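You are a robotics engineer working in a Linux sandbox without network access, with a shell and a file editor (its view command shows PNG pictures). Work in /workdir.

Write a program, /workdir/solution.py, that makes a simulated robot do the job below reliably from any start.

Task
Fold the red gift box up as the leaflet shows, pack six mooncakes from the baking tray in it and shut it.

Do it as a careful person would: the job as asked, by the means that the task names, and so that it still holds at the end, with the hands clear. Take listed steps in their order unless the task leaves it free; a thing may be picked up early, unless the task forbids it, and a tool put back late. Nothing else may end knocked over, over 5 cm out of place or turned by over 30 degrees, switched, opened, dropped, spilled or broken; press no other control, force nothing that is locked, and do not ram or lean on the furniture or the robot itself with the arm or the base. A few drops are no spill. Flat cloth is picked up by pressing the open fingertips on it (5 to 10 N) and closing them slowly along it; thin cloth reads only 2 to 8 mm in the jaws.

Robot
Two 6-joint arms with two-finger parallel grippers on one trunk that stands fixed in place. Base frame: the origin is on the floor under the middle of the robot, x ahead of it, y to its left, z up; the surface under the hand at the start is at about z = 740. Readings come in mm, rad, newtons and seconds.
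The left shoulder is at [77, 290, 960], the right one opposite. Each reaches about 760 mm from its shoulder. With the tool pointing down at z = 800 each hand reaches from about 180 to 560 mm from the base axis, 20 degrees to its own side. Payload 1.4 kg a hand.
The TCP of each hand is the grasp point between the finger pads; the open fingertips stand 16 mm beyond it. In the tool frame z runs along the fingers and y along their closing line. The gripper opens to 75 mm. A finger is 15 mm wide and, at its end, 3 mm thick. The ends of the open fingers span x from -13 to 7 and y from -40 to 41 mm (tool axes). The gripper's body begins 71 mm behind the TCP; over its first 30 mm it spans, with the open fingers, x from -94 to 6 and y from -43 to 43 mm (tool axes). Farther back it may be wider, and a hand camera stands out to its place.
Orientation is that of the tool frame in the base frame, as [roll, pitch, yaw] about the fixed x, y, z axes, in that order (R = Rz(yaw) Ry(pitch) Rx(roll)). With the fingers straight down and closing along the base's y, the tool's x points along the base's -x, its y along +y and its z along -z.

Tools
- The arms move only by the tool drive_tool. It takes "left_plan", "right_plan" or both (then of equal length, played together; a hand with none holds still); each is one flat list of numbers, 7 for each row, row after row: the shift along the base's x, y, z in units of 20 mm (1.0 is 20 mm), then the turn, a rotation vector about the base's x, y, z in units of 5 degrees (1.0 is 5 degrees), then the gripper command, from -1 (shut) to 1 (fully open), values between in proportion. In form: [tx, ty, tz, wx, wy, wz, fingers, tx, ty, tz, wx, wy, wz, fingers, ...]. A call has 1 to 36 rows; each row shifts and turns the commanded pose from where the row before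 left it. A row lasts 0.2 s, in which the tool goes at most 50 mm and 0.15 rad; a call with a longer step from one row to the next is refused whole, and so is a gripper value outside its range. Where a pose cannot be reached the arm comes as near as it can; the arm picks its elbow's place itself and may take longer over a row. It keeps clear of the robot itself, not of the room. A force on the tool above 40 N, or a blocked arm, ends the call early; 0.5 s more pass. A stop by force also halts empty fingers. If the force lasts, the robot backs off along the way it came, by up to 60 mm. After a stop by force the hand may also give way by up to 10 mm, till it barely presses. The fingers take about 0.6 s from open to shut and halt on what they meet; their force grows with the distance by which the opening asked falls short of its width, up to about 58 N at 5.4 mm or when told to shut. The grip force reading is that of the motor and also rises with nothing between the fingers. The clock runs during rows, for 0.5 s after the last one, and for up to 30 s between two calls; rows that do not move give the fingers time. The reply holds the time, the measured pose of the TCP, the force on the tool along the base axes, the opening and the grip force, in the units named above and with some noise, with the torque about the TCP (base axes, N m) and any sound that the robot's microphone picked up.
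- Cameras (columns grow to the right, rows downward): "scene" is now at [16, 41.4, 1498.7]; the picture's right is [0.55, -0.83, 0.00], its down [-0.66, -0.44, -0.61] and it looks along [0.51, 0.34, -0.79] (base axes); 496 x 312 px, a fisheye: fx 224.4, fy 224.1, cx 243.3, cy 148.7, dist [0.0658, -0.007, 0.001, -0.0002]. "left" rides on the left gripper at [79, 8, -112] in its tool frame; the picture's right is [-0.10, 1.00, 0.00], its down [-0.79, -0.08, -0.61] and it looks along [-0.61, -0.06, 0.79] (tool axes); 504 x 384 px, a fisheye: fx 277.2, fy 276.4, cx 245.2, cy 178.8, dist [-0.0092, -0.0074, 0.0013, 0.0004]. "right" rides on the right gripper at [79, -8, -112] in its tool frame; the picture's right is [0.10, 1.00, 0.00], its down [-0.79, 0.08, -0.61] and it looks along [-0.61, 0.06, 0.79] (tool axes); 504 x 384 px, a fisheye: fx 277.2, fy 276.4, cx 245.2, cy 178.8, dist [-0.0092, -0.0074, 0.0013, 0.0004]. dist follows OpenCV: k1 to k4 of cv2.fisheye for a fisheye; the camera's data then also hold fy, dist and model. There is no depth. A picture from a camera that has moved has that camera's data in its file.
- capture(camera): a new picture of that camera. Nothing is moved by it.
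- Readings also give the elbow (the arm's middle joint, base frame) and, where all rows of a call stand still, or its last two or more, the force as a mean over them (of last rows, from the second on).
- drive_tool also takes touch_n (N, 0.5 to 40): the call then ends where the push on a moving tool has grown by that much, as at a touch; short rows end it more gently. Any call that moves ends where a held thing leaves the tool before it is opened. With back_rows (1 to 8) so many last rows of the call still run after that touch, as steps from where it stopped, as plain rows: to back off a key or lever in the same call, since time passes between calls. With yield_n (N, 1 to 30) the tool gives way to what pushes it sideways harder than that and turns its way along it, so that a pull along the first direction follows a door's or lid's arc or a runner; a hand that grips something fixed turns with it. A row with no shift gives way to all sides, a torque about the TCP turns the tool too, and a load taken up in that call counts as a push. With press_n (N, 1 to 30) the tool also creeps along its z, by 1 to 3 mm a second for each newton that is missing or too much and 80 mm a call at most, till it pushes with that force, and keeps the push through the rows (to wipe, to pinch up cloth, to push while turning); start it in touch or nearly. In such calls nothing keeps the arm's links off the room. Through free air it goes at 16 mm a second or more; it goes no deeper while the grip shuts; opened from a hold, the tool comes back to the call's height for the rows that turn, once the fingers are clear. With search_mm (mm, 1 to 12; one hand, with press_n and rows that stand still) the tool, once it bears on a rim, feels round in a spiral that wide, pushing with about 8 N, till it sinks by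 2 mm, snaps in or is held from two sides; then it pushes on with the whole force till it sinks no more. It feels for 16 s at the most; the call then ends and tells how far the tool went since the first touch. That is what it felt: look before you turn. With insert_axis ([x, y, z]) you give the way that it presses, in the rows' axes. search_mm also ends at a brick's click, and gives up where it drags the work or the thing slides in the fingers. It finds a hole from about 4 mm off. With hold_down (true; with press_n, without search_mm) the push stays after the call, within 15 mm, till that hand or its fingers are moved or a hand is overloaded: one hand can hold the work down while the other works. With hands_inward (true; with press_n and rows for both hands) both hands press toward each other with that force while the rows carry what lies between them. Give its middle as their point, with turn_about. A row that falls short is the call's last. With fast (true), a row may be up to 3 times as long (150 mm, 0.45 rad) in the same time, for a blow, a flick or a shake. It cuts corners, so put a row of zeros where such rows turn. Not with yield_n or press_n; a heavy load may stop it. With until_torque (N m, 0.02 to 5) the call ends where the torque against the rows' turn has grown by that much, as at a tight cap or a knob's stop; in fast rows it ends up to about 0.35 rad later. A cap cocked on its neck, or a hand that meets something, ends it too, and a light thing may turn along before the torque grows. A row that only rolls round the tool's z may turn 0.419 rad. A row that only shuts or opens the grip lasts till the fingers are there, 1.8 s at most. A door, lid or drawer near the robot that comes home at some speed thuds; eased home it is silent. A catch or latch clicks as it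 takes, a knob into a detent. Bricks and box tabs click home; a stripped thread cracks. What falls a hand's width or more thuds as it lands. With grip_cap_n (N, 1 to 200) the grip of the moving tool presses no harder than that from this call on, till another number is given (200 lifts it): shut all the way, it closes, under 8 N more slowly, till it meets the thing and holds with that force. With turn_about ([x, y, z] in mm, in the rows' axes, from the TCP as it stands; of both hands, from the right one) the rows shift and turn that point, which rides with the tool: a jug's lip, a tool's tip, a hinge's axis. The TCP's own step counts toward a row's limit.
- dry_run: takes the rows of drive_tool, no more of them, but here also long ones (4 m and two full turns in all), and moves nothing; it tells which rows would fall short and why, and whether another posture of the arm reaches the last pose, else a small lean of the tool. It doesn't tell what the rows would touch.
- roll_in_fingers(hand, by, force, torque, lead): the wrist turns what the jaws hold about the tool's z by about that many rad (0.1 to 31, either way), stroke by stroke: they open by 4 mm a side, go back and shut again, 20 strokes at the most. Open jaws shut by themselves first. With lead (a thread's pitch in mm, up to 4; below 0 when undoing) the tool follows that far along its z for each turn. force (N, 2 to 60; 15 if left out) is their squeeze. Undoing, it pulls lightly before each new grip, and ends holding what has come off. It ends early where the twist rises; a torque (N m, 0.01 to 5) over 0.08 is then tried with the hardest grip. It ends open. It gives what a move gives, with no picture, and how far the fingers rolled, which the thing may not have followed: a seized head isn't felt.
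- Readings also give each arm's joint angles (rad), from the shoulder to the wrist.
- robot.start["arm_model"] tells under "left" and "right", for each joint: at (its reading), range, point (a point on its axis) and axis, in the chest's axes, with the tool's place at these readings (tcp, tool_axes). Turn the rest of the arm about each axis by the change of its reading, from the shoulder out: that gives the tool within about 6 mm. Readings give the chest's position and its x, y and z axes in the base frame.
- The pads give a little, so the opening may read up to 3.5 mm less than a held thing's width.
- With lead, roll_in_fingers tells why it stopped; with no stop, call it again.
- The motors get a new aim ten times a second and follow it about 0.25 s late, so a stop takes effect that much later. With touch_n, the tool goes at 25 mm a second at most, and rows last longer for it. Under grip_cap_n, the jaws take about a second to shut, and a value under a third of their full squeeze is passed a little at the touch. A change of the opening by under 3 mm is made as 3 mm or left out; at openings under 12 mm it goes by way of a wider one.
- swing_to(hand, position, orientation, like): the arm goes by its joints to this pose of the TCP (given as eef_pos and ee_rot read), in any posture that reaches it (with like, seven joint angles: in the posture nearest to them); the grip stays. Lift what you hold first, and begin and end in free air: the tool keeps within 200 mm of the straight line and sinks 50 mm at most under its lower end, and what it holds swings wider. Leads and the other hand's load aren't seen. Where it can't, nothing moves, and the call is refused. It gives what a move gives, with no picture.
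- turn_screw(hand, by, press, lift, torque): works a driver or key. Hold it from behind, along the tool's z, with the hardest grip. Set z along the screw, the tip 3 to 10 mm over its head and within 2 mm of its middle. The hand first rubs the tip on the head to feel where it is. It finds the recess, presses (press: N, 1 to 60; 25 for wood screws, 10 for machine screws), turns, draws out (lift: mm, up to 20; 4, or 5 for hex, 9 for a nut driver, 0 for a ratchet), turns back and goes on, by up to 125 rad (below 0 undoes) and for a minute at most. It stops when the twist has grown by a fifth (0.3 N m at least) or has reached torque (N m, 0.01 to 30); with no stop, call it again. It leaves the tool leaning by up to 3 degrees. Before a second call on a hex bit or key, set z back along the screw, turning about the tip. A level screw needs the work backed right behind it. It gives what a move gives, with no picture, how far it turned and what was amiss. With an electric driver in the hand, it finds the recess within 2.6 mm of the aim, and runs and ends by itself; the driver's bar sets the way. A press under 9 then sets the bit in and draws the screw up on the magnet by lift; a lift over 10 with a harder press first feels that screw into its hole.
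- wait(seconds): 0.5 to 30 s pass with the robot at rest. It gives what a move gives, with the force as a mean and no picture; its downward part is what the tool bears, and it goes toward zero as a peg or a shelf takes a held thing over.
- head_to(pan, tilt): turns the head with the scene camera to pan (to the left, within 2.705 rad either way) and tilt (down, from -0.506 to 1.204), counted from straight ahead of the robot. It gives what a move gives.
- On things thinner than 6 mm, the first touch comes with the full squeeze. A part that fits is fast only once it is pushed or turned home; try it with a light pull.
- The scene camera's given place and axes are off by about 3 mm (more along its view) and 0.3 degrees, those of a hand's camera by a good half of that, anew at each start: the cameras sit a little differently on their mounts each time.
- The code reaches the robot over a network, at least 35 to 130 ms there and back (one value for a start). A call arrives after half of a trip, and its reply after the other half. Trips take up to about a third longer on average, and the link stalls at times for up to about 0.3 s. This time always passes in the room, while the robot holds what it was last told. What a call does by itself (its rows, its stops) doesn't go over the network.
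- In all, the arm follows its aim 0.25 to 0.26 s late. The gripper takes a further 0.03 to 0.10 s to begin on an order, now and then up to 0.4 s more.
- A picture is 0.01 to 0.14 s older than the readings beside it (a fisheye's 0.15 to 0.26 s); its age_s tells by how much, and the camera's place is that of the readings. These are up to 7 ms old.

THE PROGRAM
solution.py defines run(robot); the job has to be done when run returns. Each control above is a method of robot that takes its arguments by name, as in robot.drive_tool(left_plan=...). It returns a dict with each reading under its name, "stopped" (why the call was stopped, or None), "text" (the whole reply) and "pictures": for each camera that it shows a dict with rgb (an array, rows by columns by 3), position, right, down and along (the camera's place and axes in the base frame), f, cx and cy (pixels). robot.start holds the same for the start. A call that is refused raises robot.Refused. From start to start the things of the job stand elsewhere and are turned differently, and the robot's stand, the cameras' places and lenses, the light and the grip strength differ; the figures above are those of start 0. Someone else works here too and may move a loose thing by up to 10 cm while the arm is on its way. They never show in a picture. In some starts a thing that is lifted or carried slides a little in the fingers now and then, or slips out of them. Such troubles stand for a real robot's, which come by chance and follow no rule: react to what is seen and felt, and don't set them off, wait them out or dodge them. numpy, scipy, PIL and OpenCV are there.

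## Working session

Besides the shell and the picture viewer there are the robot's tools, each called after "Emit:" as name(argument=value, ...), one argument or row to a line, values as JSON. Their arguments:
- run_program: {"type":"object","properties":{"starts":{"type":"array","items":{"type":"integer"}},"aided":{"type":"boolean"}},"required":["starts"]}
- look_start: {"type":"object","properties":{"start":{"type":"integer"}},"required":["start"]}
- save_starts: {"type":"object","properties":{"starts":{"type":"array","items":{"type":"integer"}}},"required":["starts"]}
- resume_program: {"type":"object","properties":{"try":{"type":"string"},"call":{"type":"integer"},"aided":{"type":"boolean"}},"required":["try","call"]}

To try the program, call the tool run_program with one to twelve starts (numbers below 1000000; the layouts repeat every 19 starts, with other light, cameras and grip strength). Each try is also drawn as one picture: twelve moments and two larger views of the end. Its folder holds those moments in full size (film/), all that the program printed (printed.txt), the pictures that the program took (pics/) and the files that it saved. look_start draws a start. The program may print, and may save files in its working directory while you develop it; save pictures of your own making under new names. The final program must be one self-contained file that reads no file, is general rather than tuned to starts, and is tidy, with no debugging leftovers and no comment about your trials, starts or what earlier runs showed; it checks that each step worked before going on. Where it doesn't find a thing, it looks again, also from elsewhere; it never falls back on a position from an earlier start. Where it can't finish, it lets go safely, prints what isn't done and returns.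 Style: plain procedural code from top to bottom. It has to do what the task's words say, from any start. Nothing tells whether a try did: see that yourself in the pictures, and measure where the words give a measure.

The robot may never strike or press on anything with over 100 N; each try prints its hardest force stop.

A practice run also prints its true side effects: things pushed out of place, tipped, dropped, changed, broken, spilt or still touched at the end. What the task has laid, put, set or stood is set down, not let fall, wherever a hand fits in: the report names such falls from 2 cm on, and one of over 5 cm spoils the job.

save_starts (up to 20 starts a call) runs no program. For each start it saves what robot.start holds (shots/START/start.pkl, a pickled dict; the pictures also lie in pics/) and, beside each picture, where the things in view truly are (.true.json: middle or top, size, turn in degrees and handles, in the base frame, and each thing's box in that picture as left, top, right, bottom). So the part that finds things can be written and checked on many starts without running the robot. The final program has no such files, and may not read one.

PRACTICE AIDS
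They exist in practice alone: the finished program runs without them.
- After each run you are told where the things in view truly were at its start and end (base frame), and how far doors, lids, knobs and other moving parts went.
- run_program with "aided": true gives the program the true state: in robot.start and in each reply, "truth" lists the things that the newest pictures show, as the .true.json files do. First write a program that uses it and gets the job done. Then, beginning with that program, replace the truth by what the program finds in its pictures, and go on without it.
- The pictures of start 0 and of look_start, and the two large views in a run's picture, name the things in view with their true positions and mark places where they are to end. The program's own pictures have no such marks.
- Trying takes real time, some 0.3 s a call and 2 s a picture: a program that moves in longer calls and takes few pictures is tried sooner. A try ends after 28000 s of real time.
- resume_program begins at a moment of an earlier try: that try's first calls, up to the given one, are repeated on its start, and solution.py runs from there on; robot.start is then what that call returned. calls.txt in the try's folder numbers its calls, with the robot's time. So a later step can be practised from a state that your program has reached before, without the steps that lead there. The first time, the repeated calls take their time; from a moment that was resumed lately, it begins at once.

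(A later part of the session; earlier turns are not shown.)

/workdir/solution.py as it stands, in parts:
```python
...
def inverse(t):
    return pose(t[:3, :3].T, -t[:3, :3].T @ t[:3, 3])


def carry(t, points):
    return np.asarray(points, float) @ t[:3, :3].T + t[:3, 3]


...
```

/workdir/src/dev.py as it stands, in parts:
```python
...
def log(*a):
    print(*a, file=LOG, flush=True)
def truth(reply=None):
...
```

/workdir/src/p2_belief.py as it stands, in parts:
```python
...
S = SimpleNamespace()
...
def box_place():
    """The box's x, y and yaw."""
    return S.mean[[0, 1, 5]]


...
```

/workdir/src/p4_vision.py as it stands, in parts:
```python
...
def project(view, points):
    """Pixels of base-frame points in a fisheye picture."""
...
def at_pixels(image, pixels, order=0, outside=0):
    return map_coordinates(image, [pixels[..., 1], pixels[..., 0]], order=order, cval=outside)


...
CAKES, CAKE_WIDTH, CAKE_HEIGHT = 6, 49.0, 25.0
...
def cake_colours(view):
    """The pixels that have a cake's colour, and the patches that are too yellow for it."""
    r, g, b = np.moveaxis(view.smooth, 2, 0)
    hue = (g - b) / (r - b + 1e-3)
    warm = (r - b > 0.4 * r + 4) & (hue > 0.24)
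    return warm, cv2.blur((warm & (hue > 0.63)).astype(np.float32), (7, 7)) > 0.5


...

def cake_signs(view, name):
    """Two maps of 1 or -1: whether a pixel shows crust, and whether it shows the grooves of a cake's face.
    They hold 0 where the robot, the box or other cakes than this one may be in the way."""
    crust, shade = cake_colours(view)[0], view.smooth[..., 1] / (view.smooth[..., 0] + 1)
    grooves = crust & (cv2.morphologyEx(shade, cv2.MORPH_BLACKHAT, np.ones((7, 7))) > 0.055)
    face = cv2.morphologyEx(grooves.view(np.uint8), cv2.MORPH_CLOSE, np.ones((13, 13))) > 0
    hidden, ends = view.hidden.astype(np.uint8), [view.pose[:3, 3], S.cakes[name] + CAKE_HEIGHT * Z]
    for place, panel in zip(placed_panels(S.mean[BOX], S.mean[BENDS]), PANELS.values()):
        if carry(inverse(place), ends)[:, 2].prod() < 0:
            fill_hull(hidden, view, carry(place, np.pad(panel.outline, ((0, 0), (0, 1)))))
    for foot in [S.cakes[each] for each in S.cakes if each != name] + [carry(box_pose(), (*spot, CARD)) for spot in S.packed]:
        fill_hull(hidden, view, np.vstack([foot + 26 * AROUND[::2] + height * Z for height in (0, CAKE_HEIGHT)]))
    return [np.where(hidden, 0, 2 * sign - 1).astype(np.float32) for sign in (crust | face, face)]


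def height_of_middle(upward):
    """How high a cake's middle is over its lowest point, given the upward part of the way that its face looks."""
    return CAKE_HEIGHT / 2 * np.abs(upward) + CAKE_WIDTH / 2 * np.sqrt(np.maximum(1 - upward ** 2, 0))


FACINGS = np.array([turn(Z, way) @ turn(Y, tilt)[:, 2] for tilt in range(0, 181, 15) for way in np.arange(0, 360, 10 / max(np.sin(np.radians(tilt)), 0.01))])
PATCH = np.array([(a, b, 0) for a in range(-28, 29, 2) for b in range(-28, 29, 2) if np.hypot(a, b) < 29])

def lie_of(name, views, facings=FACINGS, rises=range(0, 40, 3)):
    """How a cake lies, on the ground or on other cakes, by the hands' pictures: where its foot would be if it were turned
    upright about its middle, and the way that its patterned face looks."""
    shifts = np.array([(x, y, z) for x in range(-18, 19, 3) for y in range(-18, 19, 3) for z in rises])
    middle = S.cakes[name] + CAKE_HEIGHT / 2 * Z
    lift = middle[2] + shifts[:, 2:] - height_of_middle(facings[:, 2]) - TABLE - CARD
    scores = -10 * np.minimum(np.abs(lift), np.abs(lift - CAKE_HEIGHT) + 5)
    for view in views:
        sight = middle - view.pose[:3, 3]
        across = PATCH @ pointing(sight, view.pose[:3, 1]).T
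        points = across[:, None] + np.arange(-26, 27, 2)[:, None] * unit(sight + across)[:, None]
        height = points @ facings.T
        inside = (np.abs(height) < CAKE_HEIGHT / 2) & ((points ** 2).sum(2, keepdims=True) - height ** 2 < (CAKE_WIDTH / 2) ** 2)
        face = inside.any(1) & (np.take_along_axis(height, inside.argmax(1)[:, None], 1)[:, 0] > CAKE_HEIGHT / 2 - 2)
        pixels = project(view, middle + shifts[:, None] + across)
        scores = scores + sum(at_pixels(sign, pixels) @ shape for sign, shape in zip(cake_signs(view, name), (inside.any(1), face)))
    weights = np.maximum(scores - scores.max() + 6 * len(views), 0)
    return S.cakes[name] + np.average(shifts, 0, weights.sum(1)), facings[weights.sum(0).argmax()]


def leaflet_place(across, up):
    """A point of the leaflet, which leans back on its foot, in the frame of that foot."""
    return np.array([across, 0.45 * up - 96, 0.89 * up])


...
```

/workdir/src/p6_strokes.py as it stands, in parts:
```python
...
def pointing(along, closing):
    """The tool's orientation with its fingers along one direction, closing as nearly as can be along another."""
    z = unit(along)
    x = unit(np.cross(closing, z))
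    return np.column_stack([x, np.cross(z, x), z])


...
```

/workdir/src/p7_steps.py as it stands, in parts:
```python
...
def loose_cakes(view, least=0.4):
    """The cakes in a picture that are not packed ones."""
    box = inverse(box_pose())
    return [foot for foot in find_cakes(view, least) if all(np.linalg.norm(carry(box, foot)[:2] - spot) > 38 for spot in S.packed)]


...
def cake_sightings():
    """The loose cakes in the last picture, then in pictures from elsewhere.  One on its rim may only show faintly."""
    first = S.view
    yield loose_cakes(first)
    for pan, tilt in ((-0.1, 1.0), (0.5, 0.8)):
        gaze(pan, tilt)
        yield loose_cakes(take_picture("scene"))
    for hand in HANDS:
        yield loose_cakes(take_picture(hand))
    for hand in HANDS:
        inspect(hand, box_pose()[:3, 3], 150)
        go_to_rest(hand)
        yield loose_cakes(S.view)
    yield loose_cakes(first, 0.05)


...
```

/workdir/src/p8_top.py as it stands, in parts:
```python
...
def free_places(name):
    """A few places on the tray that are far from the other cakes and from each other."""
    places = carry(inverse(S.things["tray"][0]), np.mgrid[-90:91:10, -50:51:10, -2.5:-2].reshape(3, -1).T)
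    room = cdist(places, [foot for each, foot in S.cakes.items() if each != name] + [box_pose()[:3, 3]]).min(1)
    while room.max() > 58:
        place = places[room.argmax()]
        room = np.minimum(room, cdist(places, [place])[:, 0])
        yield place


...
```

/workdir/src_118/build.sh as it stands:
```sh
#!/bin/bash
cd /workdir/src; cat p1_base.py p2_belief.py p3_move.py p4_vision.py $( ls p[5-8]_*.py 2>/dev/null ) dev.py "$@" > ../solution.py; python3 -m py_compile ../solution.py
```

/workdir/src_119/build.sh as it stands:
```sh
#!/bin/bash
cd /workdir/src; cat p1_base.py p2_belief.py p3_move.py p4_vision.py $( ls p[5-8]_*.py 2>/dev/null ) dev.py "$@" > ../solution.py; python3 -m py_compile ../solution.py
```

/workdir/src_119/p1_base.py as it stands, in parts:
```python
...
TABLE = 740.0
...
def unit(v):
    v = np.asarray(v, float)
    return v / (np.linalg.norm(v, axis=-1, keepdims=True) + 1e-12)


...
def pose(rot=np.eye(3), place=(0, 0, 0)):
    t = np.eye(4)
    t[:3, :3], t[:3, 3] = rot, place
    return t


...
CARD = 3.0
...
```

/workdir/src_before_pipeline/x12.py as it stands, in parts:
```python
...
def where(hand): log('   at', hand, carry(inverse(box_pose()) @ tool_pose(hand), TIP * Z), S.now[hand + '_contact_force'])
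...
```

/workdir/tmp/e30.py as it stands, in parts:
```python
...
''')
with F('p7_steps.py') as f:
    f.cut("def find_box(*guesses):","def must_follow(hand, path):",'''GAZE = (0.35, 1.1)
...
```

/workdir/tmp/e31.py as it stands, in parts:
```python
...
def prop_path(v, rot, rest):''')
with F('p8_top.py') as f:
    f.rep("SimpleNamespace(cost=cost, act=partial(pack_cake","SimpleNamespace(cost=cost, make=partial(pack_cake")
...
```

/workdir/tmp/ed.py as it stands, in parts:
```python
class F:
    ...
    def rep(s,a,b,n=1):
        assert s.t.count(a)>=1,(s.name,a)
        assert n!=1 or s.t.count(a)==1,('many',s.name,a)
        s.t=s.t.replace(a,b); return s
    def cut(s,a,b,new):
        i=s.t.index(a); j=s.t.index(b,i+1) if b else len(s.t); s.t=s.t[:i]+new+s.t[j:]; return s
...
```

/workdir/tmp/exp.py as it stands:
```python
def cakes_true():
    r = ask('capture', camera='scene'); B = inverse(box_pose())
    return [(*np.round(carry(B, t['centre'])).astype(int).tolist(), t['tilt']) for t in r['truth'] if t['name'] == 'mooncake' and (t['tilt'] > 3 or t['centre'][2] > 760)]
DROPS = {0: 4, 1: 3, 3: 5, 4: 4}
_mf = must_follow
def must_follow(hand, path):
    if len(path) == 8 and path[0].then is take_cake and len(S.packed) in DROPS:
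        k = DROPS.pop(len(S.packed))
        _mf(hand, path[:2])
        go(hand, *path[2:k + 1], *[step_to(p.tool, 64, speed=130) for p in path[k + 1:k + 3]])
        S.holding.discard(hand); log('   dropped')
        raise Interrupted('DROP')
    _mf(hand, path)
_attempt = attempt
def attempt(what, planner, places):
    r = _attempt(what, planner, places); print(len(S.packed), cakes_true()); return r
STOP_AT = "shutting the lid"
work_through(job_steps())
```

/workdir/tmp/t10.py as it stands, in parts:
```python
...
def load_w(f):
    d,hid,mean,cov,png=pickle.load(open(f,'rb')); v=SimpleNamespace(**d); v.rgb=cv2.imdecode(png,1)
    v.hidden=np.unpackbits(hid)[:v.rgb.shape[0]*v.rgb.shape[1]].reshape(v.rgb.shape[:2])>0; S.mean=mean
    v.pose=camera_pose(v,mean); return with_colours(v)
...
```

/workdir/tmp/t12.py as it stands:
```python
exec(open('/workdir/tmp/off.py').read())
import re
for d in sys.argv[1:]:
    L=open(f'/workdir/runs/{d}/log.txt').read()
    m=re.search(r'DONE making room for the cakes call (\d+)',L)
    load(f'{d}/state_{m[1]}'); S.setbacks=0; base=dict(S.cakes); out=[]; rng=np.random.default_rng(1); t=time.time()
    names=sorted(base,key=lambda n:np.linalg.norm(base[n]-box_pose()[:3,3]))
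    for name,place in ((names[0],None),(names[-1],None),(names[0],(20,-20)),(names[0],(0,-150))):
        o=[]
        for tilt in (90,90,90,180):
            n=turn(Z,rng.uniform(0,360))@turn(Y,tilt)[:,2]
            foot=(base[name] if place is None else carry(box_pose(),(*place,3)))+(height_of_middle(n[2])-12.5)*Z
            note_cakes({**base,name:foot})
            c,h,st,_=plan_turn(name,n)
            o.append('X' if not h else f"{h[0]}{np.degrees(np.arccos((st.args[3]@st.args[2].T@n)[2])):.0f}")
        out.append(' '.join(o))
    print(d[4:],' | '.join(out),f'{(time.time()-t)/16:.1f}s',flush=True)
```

View /workdir/tmp/a.png

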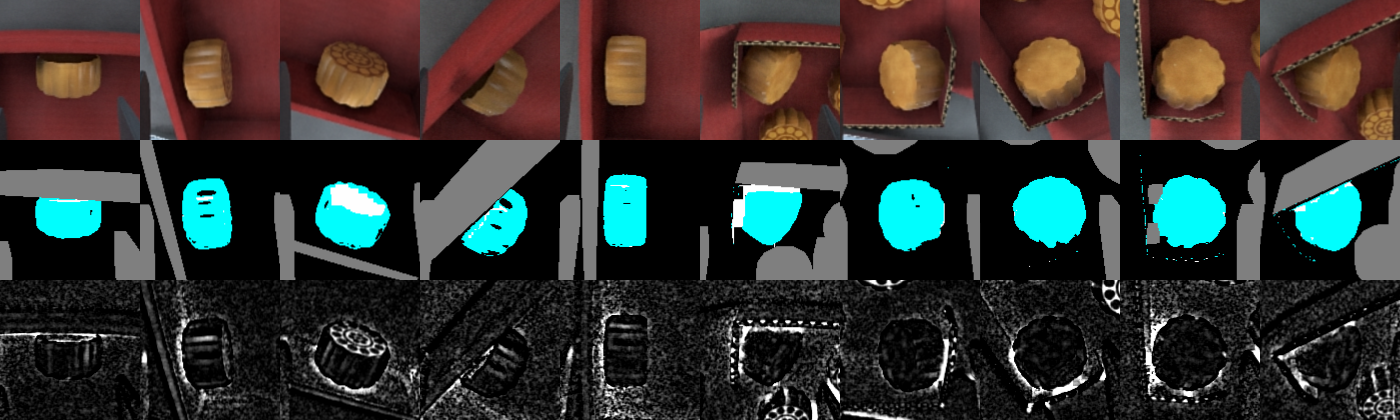

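```bash
cd /workdir/src; python3 - <<'EOF'
import sys; sys.path.insert(0,'/workdir/tmp')
from ed import F
with F('p4_vision.py') as f:
    f.cut("def cake_signs(view, name):","    hidden, ends =",'''def cake_signs(view, name):
    """Two maps that speak for or against a pixel's showing crust, and its showing the grooves of a cake's face.
    They hold 0 where the robot, the box or other cakes than this one may be in the way."""
    crust = cv2.morphologyEx(cake_colours(view)[0].view(np.uint8), cv2.MORPH_OPEN, np.ones((3, 3)))
    crust, shade = cv2.morphologyEx(crust, cv2.MORPH_CLOSE, np.ones((5, 5))), view.smooth[..., 1] / (view.smooth[..., 0] + 1)
    grooves = cv2.erode(crust, np.ones((5, 5))) * (cv2.morphologyEx(shade, cv2.MORPH_BLACKHAT, np.ones((7, 7))) > 0.05)
    face = cv2.morphologyEx(grooves, cv2.MORPH_CLOSE, np.ones((13, 13)))
''')
    f.rep("    return [np.where(hidden, 0, 2 * sign - 1).astype(np.float32) for sign in (crust | face, face)]","    return [np.where(hidden, 0, sign) for sign in (2.0 * crust - 1, 3.0 * face - 1)]")
    f.cut("def lie_of(name","def leaflet_place",'''def lie_of(name, views, facings=FACINGS, rises=range(0, 40, 3)):
    """How a cake lies, on the ground or on other cakes, by the hands' pictures: where its foot would be if it were turned
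    upright about its middle, and the way that its patterned face looks.  Each picture may be off by 3 mm."""
    shifts = np.array([(x, y, z) for x in range(-18, 19, 3) for y in range(-18, 19, 3) for z in rises])
    middle = S.cakes[name] + CAKE_HEIGHT / 2 * Z
    lift = middle[2] + shifts[:, 2:] - height_of_middle(facings[:, 2]) - TABLE - CARD
    scores = -10 * np.minimum(np.abs(lift), np.abs(lift - CAKE_HEIGHT) + 5)
    for view in views:
        sight = middle - view.pose[:3, 3]
        across = PATCH @ pointing(sight, view.pose[:3, 1]).T
        points = across[:, None] + np.arange(-27, 28, 1.5)[:, None] * unit(sight + across)[:, None]
        height = points @ facings.T
        inside = (np.abs(height) < HH) & ((points ** 2).sum(2, keepdims=True) - height ** 2 < RR ** 2)
        face = inside.any(1) & (np.take_along_axis(height, inside.argmax(1)[:, None], 1)[:, 0] > HH - 1.5)
        shapes, pixels = (inside.any(1), face * np.maximum(-facings @ unit(sight), 0)), project(view, middle + shifts[:, None] + across)
        fits = sum(at_pixels(sign, pixels) @ shape for sign, shape in zip(cake_signs(view, name), shapes))
        scores = scores + WW * fits + (1 - WW) * maximum_filter(fits.reshape(13, 13, -1), (3, 3, 1)).reshape(fits.shape)
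    weights = np.maximum(scores - scores.max() + 6 * len(views), 0)
    return S.cakes[name] + np.average(shifts, 0, weights.sum(1)), facings[weights.sum(0).argmax()]


''')
EOF
grep -n "^from\|^import" p1_base.py; sed -i 's/^from scipy.ndimage import \(.*\)$/from scipy.ndimage import \1, maximum_filter/' p1_base.py; ./build.sh; cd /workdir; cat > tmp/t17.py <<'EOF'
__name__='x'; exec(open('/workdir/tmp/t10.py').read())
cases=[]
for d in ('125_start110','124_start110'):
    L=open(f'/workdir/runs/{d}/log.txt').read()
    ls=re.findall(r'   lies \[([^\]]*)\][^\n]*?\[(\d+(?:, \d+)+)\]',L)
    for k,(foot,l) in enumerate(ls[:7]):
        vs=[load_w(glob.glob(f'/workdir/runs/{d}/w{c}_*.pkl')[0]) for c in l.split(', ')]
        foot=np.array(foot.split(),float); v=vs[-1]
        off=np.r_[box_place()[:2]-v.truth['box'][:2],0]
        feet=[np.r_[(np.array(c[:3])+off)[:2],743.5] for c in v.cakes]; i=min(range(len(feet)),key=lambda i:np.linalg.norm(feet[i]-foot))
        cases.append((vs,feet,i,v.cakes[i],S.mean))
print([c[3][3] for c in cases],[c[3][2]-756 for c in cases])
for RR,HH,WW in eval(sys.argv[1]):
    o=[]
    for vs,feet,i,t,S.mean in cases:
        S.packed=[]; S.cakes={str(j):f for j,f in enumerate(feet)}
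        f2,n=lie_of(str(i),vs); n1=lie_of(str(i),vs[:1],rises=(0,6,12))[1]
        o.append(f'{np.degrees(np.arccos(n[2])):.0f}@{np.degrees(np.arctan2(n[1],n[0])):.0f},z{f2[2]-743.5:.0f}({np.degrees(np.arccos(n1[2])):.0f})')
    print(RR,HH,WW,*o,flush=True)
EOF
export OMP_NUM_THREADS=1; (python3 tmp/t17.py "[(24.5,12.5,1),(24.5,12.5,.3),(25.5,13.3,1)]" > tmp/o1.txt 2>&1 &); python3 tmp/t17.py "[(25.5,13.3,.3),(25,13,.3),(25,13,.1)]"; sleep 2; cat tmp/o1.txt
```

```text
6:import re
7:from collections import Counter
8:from contextlib import suppress
9:from functools import partial, reduce
10:from itertools import repeat
11:from types import SimpleNamespace
13:import cv2
14:import numpy as np
15:from scipy.ndimage import gaussian_filter, map_coordinates
16:from scipy.spatial.distance import cdist
17:from scipy.spatial.transform import Rotation
[92, 180, 87, 155, 93, 124, 124, 93] [12.0, 0.0, 12.0, 5.0, 13.0, 12.0, 12.0, 12.0]
25.5 13.3 0.3 90@50,z5(180) 180@0,z0(180) 90@120,z2(90) 165@0,z0(180) 90@-80,z0(90) 180@0,z0(180) 180@0,z0(180) 90@70,z0(75)
25 13 0.3 90@50,z5(180) 180@0,z0(180) 90@120,z3(90) 180@0,z0(180) 90@-80,z2(90) 180@0,z0(180) 180@0,z1(180) 90@70,z1(75)
25 13 0.1 90@50,z4(180) 180@0,z0(180) 90@120,z3(90) 180@0,z0(180) 90@-80,z0(90) 180@0,z0(180) 180@0,z0(180) 90@70,z0(75)
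[92, 180, 87, 155, 93, 124, 124, 93] [12.0, 0.0, 12.0, 5.0, 13.0, 12.0, 12.0, 12.0]
24.5 12.5 1 90@50,z9(180) 180@0,z0(180) 90@120,z6(90) 180@0,z0(180) 90@-80,z7(90) 165@-12,z3(180) 165@-12,z4(180) 90@70,z7(75)
24.5 12.5 0.3 90@50,z7(180) 180@0,z0(180) 90@120,z4(90) 180@0,z0(180) 90@-80,z4(90) 180@0,z0(180) 180@0,z0(180) 90@70,z4(75)
25.5 13.3 1 90@50,z7(180) 150@60,z0(180) 90@120,z6(90) 165@0,z0(180) 90@-80,z6(90) 165@0,z1(180) 165@0,z3(180) 90@60,z6(75)
```

```bash
cd /workdir/src; python3 - <<'EOF'
import sys; sys.path.insert(0,'/workdir/tmp')
from ed import F
with F('p4_vision.py') as f:
    f.rep("looks.  Each picture may be off by 3 mm.","looks.")
    f.rep("scores = -10 * np.minimum(np.abs(lift), np.abs(lift - CAKE_HEIGHT) + 5)","scores = -12 * len(views) * np.minimum(np.abs(lift), np.abs(lift - CAKE_HEIGHT) + 2)")
    f.rep("(np.abs(height) < HH) & ((points ** 2).sum(2, keepdims=True) - height ** 2 < RR ** 2)","(np.abs(height) < CAKE_HEIGHT / 2) & ((points ** 2).sum(2, keepdims=True) - height ** 2 < CAKE_WIDTH ** 2 / 4)")
    f.rep("> HH - 1.5)","> CAKE_HEIGHT / 2 - 1.5)")
    f.cut("        fits = sum(at_pixels","    weights = np.maximum(scores - scores.max() + 6","        scores = scores + sum(at_pixels(sign, pixels) @ shape for sign, shape in zip(cake_signs(view, name), shapes))\n")
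with F('p1_base.py') as f:
    f.rep(", maximum_filter","")
EOF
./build.sh; cd /workdir; export OMP_NUM_THREADS=1; (python3 tmp/t11.py $(cd runs; ls -d 117_*) > tmp/o1.txt 2>&1 &); python3 tmp/t17.py "[(0,0,0)]"; python3 tmp/t11.py $(cd runs; ls -d 115_*) 2>&1 | cut -c1-90; cat tmp/o1.txt
```

```text
[92, 180, 87, 155, 93, 124, 124, 93] [12.0, 0.0, 12.0, 5.0, 13.0, 12.0, 12.0, 12.0]
0 0 0 90@50,z12(180) 180@0,z0(180) 90@120,z11(90) 180@0,z0(180) 90@-70,z12(90) 180@0,z4(180) 165@-12,z6(180) 90@70,z12(75)
115_start100 0/2 0/7 0/4 0/10 0/6 0/4
115_start101 0/8 0/11 0/6 0/6 0/8 0/5 0/3
115_start102 0/3 0/3 0/5 0/6 0/0 0/2
115_start103 0/5 0/3 0/8 0/4 0/7 0/3 0/7
115_start104 0/7 0/17 0/5 0/8 0/8 0/6
115_start105 0/4 0/5 0/5 0/7 0/5 0/2
115_start106 0/8 0/6 0/9 0/6 0/12 0/10
115_start95 0/2 0/3 0/2 0/3 0/3 0/4
115_start96 0/12 0/10 0/6 0/8 0/2 0/5 0/5
115_start97 0/5 0/4 0/2 0/5 0/6 0/7 0/3
115_start98 0/3 0/3 0/8 0/4 0/3 0/3
115_start99 0/6 0/0 0/6 0/5 0/5 0/5 0/6 0/5
117_start107 0/8 0/3 0/8 0/2 0/8 0/5
117_start108 0/5 0/3 0/3 0/2 0/6 0/6
117_start109 0/1 0/3 0/6 0/5 0/6 0/6
117_start110 0/3 0/3 0/3 0/1 0/2 0/1 0/1 0/6 0/1
117_start111 0/2 0/4 0/7 0/5 0/5 0/6
117_start112 0/3 0/10 0/9 0/6 0/6 0/6
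117_start113 0/8 0/4 0/8 0/5 0/7 0/6
117_start115 0/6 0/6 0/9 0/7 0/4 0/4
117_start121 0/3 0/4 0/2 0/3 0/2 0/2
117_start122 0/5 0/7 0/5 0/5 0/5 0/5
117_start123 0/7 0/8 0/8 0/8 0/8 0/6
117_start124 0/5 0/7 0/10 0/8 0/6 0/5 0/6
```

```bash
cd /workdir/src; python3 - <<'EOF'
import sys; sys.path.insert(0,'/workdir/tmp')
from ed import F
with F('p7_steps.py') as f:
    f.rep("One on its rim may only show faintly.","One that fell on its rim may show only faintly.")
    f.rep("    yield loose_cakes(first, 0.05)\n","    if S.mishap:\n        yield loose_cakes(first, 0.05)\n")
with F('p8_top.py') as f:
    f.rep('''    places = carry(inverse(S.things["tray"][0]), np.mgrid[-90:91:10, -50:51:10, -2.5:-2].reshape(3, -1).T)
''','''    places = carry(inverse(S.things.get("tray", S.things[name])[0]), np.mgrid[-90:91:10, -50:51:10, 0:1].reshape(3, -1).T)
    places[:, 2] = TABLE + CARD
''')
EOF
./build.sh; cd /workdir; OMP_NUM_THREADS=1 python3 tmp/t12.py 117_start110; cd src; ./final.sh; cd ..; mv tmp/exp.py tmp/exp_drop.py; cp solution.py final_126.py; cp -r src src_126; wc -l solution.py; awk 'length>160' solution.py | wc -l
```

```text
start110 l4 r48 r48 l96 | r6 r2 r30 r90 | l18 l30 l30 l90 | l30 r13 l42 r108 0.1s
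unused: []
unused local keep_still {'hand'}
S: ['aim', 'arm', 'blocks', 'cakes', 'clicks', 'cov', 'finished', 'gap', 'gaze', 'goal', 'guesses', 'holding', 'mean', 'mishap', 'now', 'packed', 'refusals', 'robot', 'sense', 'setbacks', 'table', 'things', 'tries', 'unseen', 'view', 'worked']
2710 lines; longest 160
2709 solution.py
0
```

Emit:
run_program(
  starts=[137,138,139,140,141,142,143,144,145,146,147,148],
  aided=false,
)

```text
start 137: the program ran to its end; ended at 1308 s after 659 calls; force stops 0; side effects: none; picture: runs/126_start137/film.png
truly, at the start (base frame, mm): red gift box middle [414.0, 167.0, 741.0], turned -107.0 degrees; mooncake middle [509.0, -165.0, 756.0], turned 176.0 degrees; red gift box inside top [416.0, 166.0, 743.0], turned -107.0 degrees; mooncake middle [508.0, -85.0, 756.0], turned 159.0 degrees; mooncake middle [429.0, -166.0, 756.0], turned 142.0 degrees; mooncake middle [428.0, -86.0, 756.0], turned 125.0 degrees; mooncake middle [349.0, -167.0, 756.0], turned 108.0 degrees; mooncake middle [348.0, -87.0, 756.0], turned 91.0 degrees; baking tray middle [429.0, -126.0, 746.0], turned -89.0 degrees; red gift box right front ear middle [279.0, 77.0, 741.0], turned to -0.0 degrees (shut 90.0, open 0.0); red gift box wall top middle [291.0, 205.0, 741.0], turned to -0.0 degrees (shut 90.0, open 0.0); red gift box front wall middle [317.0, 197.0, 741.0], turned to -0.0 degrees (shut 90.0, open 0.0); red gift box inner wall middle [264.0, 213.0, 741.0], turned to -0.0 degrees (shut 90.0, open 0.0); red gift box right side middle [377.0, 46.0, 741.0], turned to 0.0 degrees (shut 90.0, open 0.0); red gift box right back ear middle [473.0, 17.0, 741.0], turned to 0.0 degrees (shut 90.0, open 0.0); yellow t-shirt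 middle [616.0, -312.0, 752.0], its own corners (two of the hem, then the upper outer ends) [[491.0, -241.0, 742.0], [504.0, -238.0, 752.0], [592.0, -322.0, 756.0], [597.0, -338.0, 745.0]], the middle of its top edge [518.0, -383.0, 749.0], 25% lying open
truly, at the end (base frame, mm): red gift box inside top [353.0, 126.0, 743.0], turned -47.0 degrees; red gift box left side middle [283.0, 199.0, 766.0], turned to 89.5 degrees (shut 90.0, open 0.0); red gift box left lid wing middle [290.0, 195.0, 769.0], turned to 99.9 degrees (shut 90.0, open 0.0); baking tray middle [428.0, -126.0, 746.0], turned -89.0 degrees; red gift box back wall middle [408.0, 177.0, 766.0], turned to 89.9 degrees (shut 90.0, open 0.0); red gift box lid middle [356.0, 128.0, 787.0], turned to 92.7 degrees (shut 90.0, open 0.0); yellow t-shirt middle [616.0, -312.0, 752.0], its own corners (two of the hem, then the upper outer ends) [[491.0, -241.0, 742.0], [504.0, -238.0, 752.0], [592.0, -322.0, 756.0], [597.0, -338.0, 745.0]], the middle of its top edge [518.0, -383.0, 749.0], 25% lying open; red gift box wall top middle [299.0, 74.0, 791.0], turned to 87.0 degrees (shut 90.0, open 0.0); red gift box lid flap middle [304.0, 79.0, 764.0], turned to 87.5 degrees (shut 90.0, open 0.0); red gift box inner wall middle [301.0, 77.0, 767.0], turned to 92.2 degrees (shut 90.0, open 0.0); red gift box front wall middle [296.0, 72.0, 766.0], turned to 89.4 degrees (shut 90.0, open 0.0); red gift box right lid wing middle [419.0, 58.0, 769.0], turned to 97.6 degrees (shut 90.0, open 0.0); red gift box right side middle [422.0, 51.0, 766.0], turned to 89.5 degrees (shut 90.0, open 0.0); gift box leaflet middle [686.0, 555.0, 873.0], turned -89.0 degrees
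truly, parts that move: red gift box right front ear turns from 90 (shut) to 0 (open) degrees: -0 at the start, -33.3 to 145.5 on the way, 89.6 at the end; red gift box wall top turns from 90 (shut) to 0 (open) degrees: -0 at the start, -0 to 98.4 on the way, 87 at the end; red gift box front wall turns from 90 (shut) to 0 (open) degrees: -0 at the start, -0 to 90.6 on the way, 89.4 at the end; red gift box inner wall turns from 90 (shut) to 0 (open) degrees: -0 at the start, -0 to 108.4 on the way, 92.2 at the end; red gift box right side turns from 90 (shut) to 0 (open) degrees: 0 at the start, 0 to 147.9 on the way, 89.5 at the end; red gift box right back ear turns from 90 (shut) to 0 (open) degrees: 0 at the start, -33.3 to 149 on the way, 89.6 at the end; red gift box left front ear turns from 90 (shut) to 0 (open) degrees: -0 at the start, -28.4 to 148.9 on the way, 89.6 at the end; red gift box left side turns from 90 (shut) to 0 (open) degrees: 0 at the start, 0 to 146.8 on the way, 89.5 at the end
Broken off while folding the right front ear in: a panel has moved.
The box is folded, packed with six mooncakes and shut.

start 138: the program ran to its end; ended at 2043 s after 884 calls; force stops 0; side effects: none; picture: runs/126_start138/film.png
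truly, at the start (base frame, mm): red gift box middle [460.0, 163.0, 741.0], turned -63.0 degrees; mooncake middle [364.0, -188.0, 756.0], turned 105.0 degrees; red gift box inside top [461.0, 164.0, 743.0], turned -63.0 degrees; mooncake middle [366.0, -109.0, 756.0], turned 88.0 degrees; mooncake middle [526.0, -113.0, 756.0], turned 156.0 degrees; mooncake middle [446.0, -111.0, 756.0], turned 122.0 degrees; mooncake middle [444.0, -191.0, 756.0], turned 139.0 degrees; mooncake middle [524.0, -193.0, 756.0], turned 173.0 degrees; red gift box inner wall middle [320.0, 93.0, 741.0], turned to -0.0 degrees (shut 90.0, open 0.0); red gift box wall top middle [344.0, 106.0, 741.0], turned to -0.0 degrees (shut 90.0, open 0.0); baking tray middle [445.0, -151.0, 746.0], turned -92.0 degrees; red gift box front wall middle [369.0, 118.0, 741.0], turned to -0.0 degrees (shut 90.0, open 0.0); red gift box left front ear middle [312.0, 230.0, 741.0], turned to -0.0 degrees (shut 90.0, open 0.0); red gift box right front ear middle [425.0, 5.0, 741.0], turned to -0.0 degrees (shut 90.0, open 0.0); red gift box left side middle [403.0, 276.0, 741.0], turned to 0.0 degrees (shut 90.0, open 0.0); red gift box right side middle [516.0, 51.0, 741.0], turned to 0.0 degrees (shut 90.0, open 0.0)
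truly, at the end (base frame, mm): red gift box middle [397.0, 95.0, 741.0], turned -47.0 degrees; mooncake middle [341.0, 121.0, 755.0], turned -164.0 degrees; red gift box inside top [398.0, 96.0, 743.0], turned -47.0 degrees; mooncake middle [382.0, 159.0, 755.0], turned -129.0 degrees; mooncake middle [417.0, 37.0, 755.0], turned -103.0 degrees; mooncake middle [425.0, 116.0, 755.0], turned 129.0 degrees; mooncake middle [461.0, 78.0, 755.0], turned 128.0 degrees; mooncake middle [378.0, 78.0, 755.0], turned 175.0 degrees; red gift box left lid wing middle [457.0, 279.0, 817.0], turned to 98.6 degrees (shut 90.0, open 0.0); baking tray middle [445.0, -151.0, 746.0], turned -92.0 degrees; red gift box left back ear middle [402.0, 200.0, 766.0], turned to 85.6 degrees (shut 90.0, open 0.0); red gift box left side middle [328.0, 169.0, 766.0], turned to 90.7 degrees (shut 90.0, open 0.0); red gift box lid flap middle [567.0, 252.0, 867.0], turned to 57.2 degrees (shut 90.0, open 0.0); red gift box lid middle [528.0, 216.0, 801.0], turned to 23.5 degrees (shut 90.0, open 0.0); red gift box back wall middle [471.0, 163.0, 748.0], turned to 16.3 degrees (shut 90.0, open 0.0); red gift box wall top middle [343.0, 45.0, 791.0], turned to 81.4 degrees (shut 90.0, open 0.0)
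truly, parts that move: red gift box inner wall turns from 90 (shut) to 0 (open) degrees: -0 at the start, -0 to 108.4 on the way, 97.7 at the end; red gift box wall top turns from 90 (shut) to 0 (open) degrees: -0 at the start, -0 to 97.7 on the way, 81.4 at the end; red gift box front wall turns from 90 (shut) to 0 (open) degrees: -0 at the start, -0.8 to 90.7 on the way, 89.5 at the end; red gift box left front ear turns from 90 (shut) to 0 (open) degrees: -0 at the start, -56.2 to 149.6 on the way, 89.6 at the end; red gift box right front ear turns from 90 (shut) to 0 (open) degrees: -0 at the start, -40.4 to 144.8 on the way, 89.6 at the end; red gift box left side turns from 90 (shut) to 0 (open) degrees: 0 at the start, 0 to 153.9 on the way, 90.7 at the end; red gift box right side turns from 90 (shut) to 0 (open) degrees: 0 at the start, 0 to 149.6 on the way, 88.7 at the end; red gift box left back ear turns from 90 (shut) to 0 (open) degrees: 0 at the start, -56.1 to 149.9 on the way, 85.6 at the end
Broken off while packing mooncake 6: the cake has moved.
Broken off while shutting the lid: a panel has moved.
Broken off while shutting the lid: a panel has moved.
Broken off while shutting the lid: a panel has moved.
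Broken off while shutting the lid: a panel has moved.
Broken off while shutting the lid: a panel has moved.
Broken off while shutting the lid: a panel has moved.
Broken off while shutting the lid: a panel has moved.
Broken off while shutting the lid: a panel has moved.
Broken off while shutting the lid: a panel has moved.
Broken off while shutting the lid: a panel has moved.
Broken off while shutting the lid: a panel has moved.
Broken off while shutting the lid: a panel has moved.
Broken off while shutting the lid: a panel has moved.
Broken off while shutting the lid: a panel has moved.
Broken off while shutting the lid: a panel has moved.
Broken off while shutting the lid: a panel has moved.
Broken off while shutting the lid: a panel has moved.
Stopped: shutting the lid did not work.  Not done: shutting the lid, pressing the lid down

start 139: the program ran to its end; ended at 1260 s after 616 calls; force stops 0; side effects: none; picture: runs/126_start139/film.png
truly, at the start (base frame, mm): red gift box middle [407.0, 161.0, 741.0], turned -97.0 degrees; mooncake middle [508.0, -80.0, 756.0], turned 159.0 degrees; red gift box inside top [409.0, 161.0, 743.0], turned -97.0 degrees; mooncake middle [509.0, -160.0, 756.0], turned 176.0 degrees; mooncake middle [428.0, -81.0, 756.0], turned 125.0 degrees; mooncake middle [349.0, -163.0, 756.0], turned 108.0 degrees; mooncake middle [429.0, -161.0, 756.0], turned 142.0 degrees; mooncake middle [348.0, -83.0, 756.0], turned 91.0 degrees; red gift box right front ear middle [291.0, 48.0, 741.0], turned to -0.0 degrees (shut 90.0, open 0.0); red gift box front wall middle [307.0, 173.0, 741.0], turned to -0.0 degrees (shut 90.0, open 0.0); red gift box wall top middle [279.0, 176.0, 741.0], turned to -0.0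 degrees (shut 90.0, open 0.0); red gift box right side middle [393.0, 36.0, 741.0], turned to 0.0 degrees (shut 90.0, open 0.0); red gift box inner wall middle [252.0, 179.0, 741.0], turned to -0.0 degrees (shut 90.0, open 0.0); baking tray middle [428.0, -121.0, 746.0], turned -89.0 degrees; red gift box right back ear middle [493.0, 24.0, 741.0], turned to 0.0 degrees (shut 90.0, open 0.0); red gift box back wall middle [508.0, 149.0, 741.0], turned to -0.0 degrees (shut 90.0, open 0.0)
truly, at the end (base frame, mm): red gift box inside top [352.0, 121.0, 743.0], turned -47.0 degrees; red gift box left side middle [282.0, 194.0, 766.0], turned to 90.2 degrees (shut 90.0, open 0.0); red gift box back wall middle [407.0, 172.0, 766.0], turned to 89.8 degrees (shut 90.0, open 0.0); baking tray middle [428.0, -121.0, 746.0], turned -89.0 degrees; red gift box lid middle [355.0, 123.0, 787.0], turned to 92.9 degrees (shut 90.0, open 0.0); red gift box wall top middle [297.0, 69.0, 791.0], turned to 81.0 degrees (shut 90.0, open 0.0); yellow t-shirt middle [616.0, -312.0, 752.0], its own corners (two of the hem, then the upper outer ends) [[491.0, -241.0, 742.0], [504.0, -238.0, 752.0], [592.0, -322.0, 756.0], [597.0, -338.0, 745.0]], the middle of its top edge [518.0, -383.0, 749.0], 25% lying open; red gift box inner wall middle [300.0, 72.0, 767.0], turned to 98.1 degrees (shut 90.0, open 0.0); red gift box lid flap middle [302.0, 74.0, 764.0], turned to 87.3 degrees (shut 90.0, open 0.0); red gift box front wall middle [294.0, 67.0, 766.0], turned to 89.5 degrees (shut 90.0, open 0.0); red gift box right lid wing middle [416.0, 53.0, 769.0], turned to 101.5 degrees (shut 90.0, open 0.0)
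truly, parts that move: red gift box right front ear turns from 90 (shut) to 0 (open) degrees: -0 at the start, -32.9 to 144.8 on the way, 89.6 at the end; red gift box front wall turns from 90 (shut) to 0 (open) degrees: -0 at the start, -0 to 90.7 on the way, 89.5 at the end; red gift box wall top turns from 90 (shut) to 0 (open) degrees: -0 at the start, -0 to 97.6 on the way, 81 at the end; red gift box right side turns from 90 (shut) to 0 (open) degrees: 0 at the start, 0 to 147.8 on the way, 89.5 at the end; red gift box inner wall turns from 90 (shut) to 0 (open) degrees: -0 at the start, -0 to 108.8 on the way, 98.1 at the end; red gift box right back ear turns from 90 (shut) to 0 (open) degrees: 0 at the start, -15.6 to 150 on the way, 89.6 at the end; red gift box back wall turns from 90 (shut) to 0 (open) degrees: -0 at the start, -1.4 to 90.5 on the way, 89.8 at the end; red gift box left front ear turns from 90 (shut) to 0 (open) degrees: -0 at the start, -63.2 to 150.7 on the way, 89.6 at the end
The box is folded, packed with six mooncakes and shut.

start 140: the program ran to its end; ended at 2091 s after 964 calls; force stops 0; side effects: none; picture: runs/126_start140/film.png
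truly, at the start (base frame, mm): red gift box middle [279.0, 132.0, 741.0], turned -36.0 degrees; mooncake middle [444.0, -21.0, 756.0], turned 172.0 degrees; red gift box inside top [280.0, 133.0, 743.0], turned -36.0 degrees; mooncake middle [391.0, -81.0, 756.0], turned 138.0 degrees; mooncake middle [497.0, 38.0, 756.0], turned -154.0 degrees; mooncake middle [451.0, -134.0, 756.0], turned 155.0 degrees; mooncake middle [557.0, -15.0, 756.0], turned -137.0 degrees; mooncake middle [504.0, -74.0, 756.0], turned -171.0 degrees; red gift box right front ear middle [322.0, -25.0, 741.0], turned to -0.0 degrees (shut 90.0, open 0.0); red gift box inner wall middle [188.0, 4.0, 741.0], turned to -0.0 degrees (shut 90.0, open 0.0); red gift box wall top middle [204.0, 27.0, 741.0], turned to -0.0 degrees (shut 90.0, open 0.0); baking tray middle [474.0, -48.0, 746.0], turned -42.0 degrees; red gift box back wall middle [338.0, 214.0, 741.0], turned to -0.0 degrees (shut 90.0, open 0.0); red gift box front wall middle [220.0, 49.0, 741.0], turned to -0.0 degrees (shut 90.0, open 0.0); red gift box right side middle [382.0, 58.0, 741.0], turned to 0.0 degrees (shut 90.0, open 0.0); red gift box right back ear middle [440.0, 140.0, 741.0], turned to 0.0 degrees (shut 90.0, open 0.0)
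truly, at the end (base frame, mm): red gift box inside top [329.0, 93.0, 743.0], turned -46.0 degrees; gift box leaflet middle [239.0, 638.0, 873.0], turned -49.0 degrees; red gift box left lid wing middle [266.0, 163.0, 769.0], turned to 101.5 degrees (shut 90.0, open 0.0); red gift box left side middle [257.0, 165.0, 766.0], turned to 90.6 degrees (shut 90.0, open 0.0); red gift box back wall middle [383.0, 146.0, 766.0], turned to 87.6 degrees (shut 90.0, open 0.0); red gift box lid middle [332.0, 97.0, 787.0], turned to 95.0 degrees (shut 90.0, open 0.0); baking tray middle [475.0, -52.0, 746.0], turned -42.0 degrees; red gift box wall top middle [274.0, 41.0, 791.0], turned to 80.2 degrees (shut 90.0, open 0.0); red gift box right side middle [397.0, 19.0, 766.0], turned to 91.4 degrees (shut 90.0, open 0.0); red gift box lid flap middle [280.0, 47.0, 764.0], turned to 84.7 degrees (shut 90.0, open 0.0); red gift box inner wall middle [277.0, 44.0, 768.0], turned to 98.9 degrees (shut 90.0, open 0.0); red gift box front wall middle [272.0, 39.0, 766.0], turned to 89.5 degrees (shut 90.0, open 0.0)
truly, parts that move: red gift box right front ear turns from 90 (shut) to 0 (open) degrees: -0 at the start, -12.2 to 149.3 on the way, 89.6 at the end; red gift box inner wall turns from 90 (shut) to 0 (open) degrees: -0 at the start, -0 to 109.5 on the way, 98.9 at the end; red gift box wall top turns from 90 (shut) to 0 (open) degrees: -0 at the start, -0 to 97.9 on the way, 80.2 at the end; red gift box back wall turns from 90 (shut) to 0 (open) degrees: -0 at the start, -6.2 to 90.5 on the way, 87.6 at the end; red gift box front wall turns from 90 (shut) to 0 (open) degrees: -0 at the start, -0 to 91 on the way, 89.5 at the end; red gift box right side turns from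 90 (shut) to 0 (open) degrees: 0 at the start, 0 to 140.4 on the way, 91.4 at the end; red gift box right back ear turns from 90 (shut) to 0 (open) degrees: 0 at the start, -12.2 to 153.8 on the way, 89.5 at the end; red gift box left lid wing turns from 90 (shut) to 0 (open) degrees: 0 at the start, 0 to 172 on the way, 101.5 at the end
Broken off while folding the right back ear in: a stroke was cut short.
The box is folded, packed with six mooncakes and shut.

start 141: the program ran to its end; ended at 1615 s after 819 calls; force stops 0; side effects: none; picture: runs/126_start141/film.png
truly, at the start (base frame, mm): red gift box middle [344.0, 203.0, 741.0], turned -60.0 degrees; mooncake middle [429.0, -20.0, 756.0], turned 57.0 degrees; red gift box inside top [345.0, 204.0, 743.0], turned -60.0 degrees; mooncake middle [490.0, 32.0, 756.0], turned 40.0 degrees; mooncake middle [542.0, -29.0, 756.0], turned 74.0 degrees; mooncake middle [533.0, -142.0, 756.0], turned 125.0 degrees; mooncake middle [481.0, -81.0, 756.0], turned 91.0 degrees; mooncake middle [594.0, -90.0, 756.0], turned 108.0 degrees; red gift box front wall middle [256.0, 153.0, 741.0], turned to -0.0 degrees (shut 90.0, open 0.0); red gift box wall top middle [232.0, 139.0, 741.0], turned to -0.0 degrees (shut 90.0, open 0.0); red gift box right front ear middle [317.0, 43.0, 741.0], turned to -0.0 degrees (shut 90.0, open 0.0); red gift box right side middle [407.0, 94.0, 741.0], turned to 0.0 degrees (shut 90.0, open 0.0); red gift box inner wall middle [208.0, 126.0, 741.0], turned to -0.0 degrees (shut 90.0, open 0.0); red gift box back wall middle [432.0, 254.0, 741.0], turned to -0.0 degrees (shut 90.0, open 0.0); red gift box left front ear middle [192.0, 262.0, 741.0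], turned to -0.0 degrees (shut 90.0, open 0.0); red gift box right back ear middle [494.0, 144.0, 741.0], turned to 0.0 degrees (shut 90.0, open 0.0)
truly, at the end (base frame, mm): red gift box inside top [351.0, 146.0, 743.0], turned -47.0 degrees; gift box leaflet middle [225.0, 648.0, 873.0], turned -42.0 degrees; red gift box left side middle [280.0, 219.0, 766.0], turned to 90.3 degrees (shut 90.0, open 0.0); red gift box left lid wing middle [288.0, 216.0, 769.0], turned to 100.0 degrees (shut 90.0, open 0.0); red gift box back wall middle [405.0, 198.0, 766.0], turned to 89.5 degrees (shut 90.0, open 0.0); red gift box lid middle [354.0, 149.0, 787.0], turned to 93.1 degrees (shut 90.0, open 0.0); red gift box wall top middle [296.0, 95.0, 791.0], turned to 87.1 degrees (shut 90.0, open 0.0); red gift box lid flap middle [302.0, 100.0, 764.0], turned to 86.9 degrees (shut 90.0, open 0.0); red gift box inner wall middle [299.0, 97.0, 767.0], turned to 92.1 degrees (shut 90.0, open 0.0); red gift box front wall middle [294.0, 92.0, 766.0], turned to 89.4 degrees (shut 90.0, open 0.0); baking tray middle [512.0, -55.0, 746.0], turned -140.0 degrees; red gift box right lid wing middle [416.0, 80.0, 769.0], turned to 101.0 degrees (shut 90.0, open 0.0); red gift box right side middle [420.0, 71.0, 766.0], turned to 89.5 degrees (shut 90.0, open 0.0)
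truly, parts that move: red gift box front wall turns from 90 (shut) to 0 (open) degrees: -0 at the start, -0 to 90.8 on the way, 89.4 at the end; red gift box wall top turns from 90 (shut) to 0 (open) degrees: -0 at the start, -0 to 97.7 on the way, 87.1 at the end; red gift box right front ear turns from 90 (shut) to 0 (open) degrees: -0 at the start, -11 to 150 on the way, 89.6 at the end; red gift box right side turns from 90 (shut) to 0 (open) degrees: 0 at the start, 0 to 139.8 on the way, 89.5 at the end; red gift box inner wall turns from 90 (shut) to 0 (open) degrees: -0 at the start, -0 to 108.6 on the way, 92.1 at the end; red gift box back wall turns from 90 (shut) to 0 (open) degrees: -0 at the start, -1.3 to 90.5 on the way, 89.5 at the end; red gift box left front ear turns from 90 (shut) to 0 (open) degrees: -0 at the start, -27.9 to 147.3 on the way, 89.6 at the end; red gift box right back ear turns from 90 (shut) to 0 (open) degrees: 0 at the start, -10.9 to 151.9 on the way, 89.6 at the end
The box is folded, packed with six mooncakes and shut.

start 142: the program ran to its end; ended at 1386 s after 689 calls; force stops 0; side effects: none; picture: runs/126_start142/film.png
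truly, at the start (base frame, mm): red gift box middle [385.0, 110.0, 741.0], turned -25.0 degrees; mooncake middle [613.0, -220.0, 756.0], turned -133.0 degrees; red gift box inside top [386.0, 112.0, 743.0], turned -25.0 degrees; mooncake middle [668.0, -162.0, 756.0], turned -116.0 degrees; mooncake middle [555.0, -166.0, 756.0], turned -99.0 degrees; mooncake middle [497.0, -111.0, 756.0], turned -65.0 degrees; mooncake middle [552.0, -52.0, 756.0], turned -48.0 degrees; mooncake middle [610.0, -107.0, 756.0], turned -82.0 degrees; red gift box left side middle [271.0, 164.0, 741.0], turned to 0.0 degrees (shut 90.0, open 0.0); red gift box left front ear middle [227.0, 71.0, 741.0], turned to -0.0 degrees (shut 90.0, open 0.0); red gift box front wall middle [342.0, 19.0, 741.0], turned to -0.0 degrees (shut 90.0, open 0.0); red gift box left back ear middle [314.0, 255.0, 741.0], turned to 0.0 degrees (shut 90.0, open 0.0); red gift box wall top middle [330.0, -6.0, 741.0], turned to -0.0 degrees (shut 90.0, open 0.0); red gift box back wall middle [428.0, 202.0, 741.0], turned to -0.0 degrees (shut 90.0, open 0.0); red gift box inner wall middle [318.0, -31.0, 741.0], turned to -0.0 degrees (shut 90.0, open 0.0); red gift box right front ear middle [455.0, -36.0, 741.0], turned to -0.0 degrees (shut 90.0, open 0.0)
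truly, at the end (base frame, mm): red gift box inside top [347.0, 112.0, 743.0], turned -47.0 degrees; gift box leaflet middle [246.0, 591.0, 873.0], turned -46.0 degrees; red gift box left side middle [277.0, 185.0, 766.0], turned to 90.3 degrees (shut 90.0, open 0.0); red gift box left lid wing middle [285.0, 181.0, 769.0], turned to 103.3 degrees (shut 90.0, open 0.0); red gift box back wall middle [402.0, 164.0, 766.0], turned to 89.5 degrees (shut 90.0, open 0.0); red gift box lid middle [350.0, 115.0, 787.0], turned to 93.2 degrees (shut 90.0, open 0.0); red gift box wall top middle [292.0, 61.0, 791.0], turned to 80.6 degrees (shut 90.0, open 0.0); red gift box inner wall middle [295.0, 64.0, 768.0], turned to 98.5 degrees (shut 90.0, open 0.0); red gift box lid flap middle [298.0, 66.0, 764.0], turned to 86.9 degrees (shut 90.0, open 0.0); red gift box front wall middle [290.0, 59.0, 766.0], turned to 89.5 degrees (shut 90.0, open 0.0); baking tray middle [583.0, -137.0, 746.0], turned 47.0 degrees; red gift box right side middle [415.0, 37.0, 766.0], turned to 89.5 degrees (shut 90.0, open 0.0); red gift box right lid wing middle [412.0, 45.0, 769.0], turned to 101.7 degrees (shut 90.0, open 0.0)
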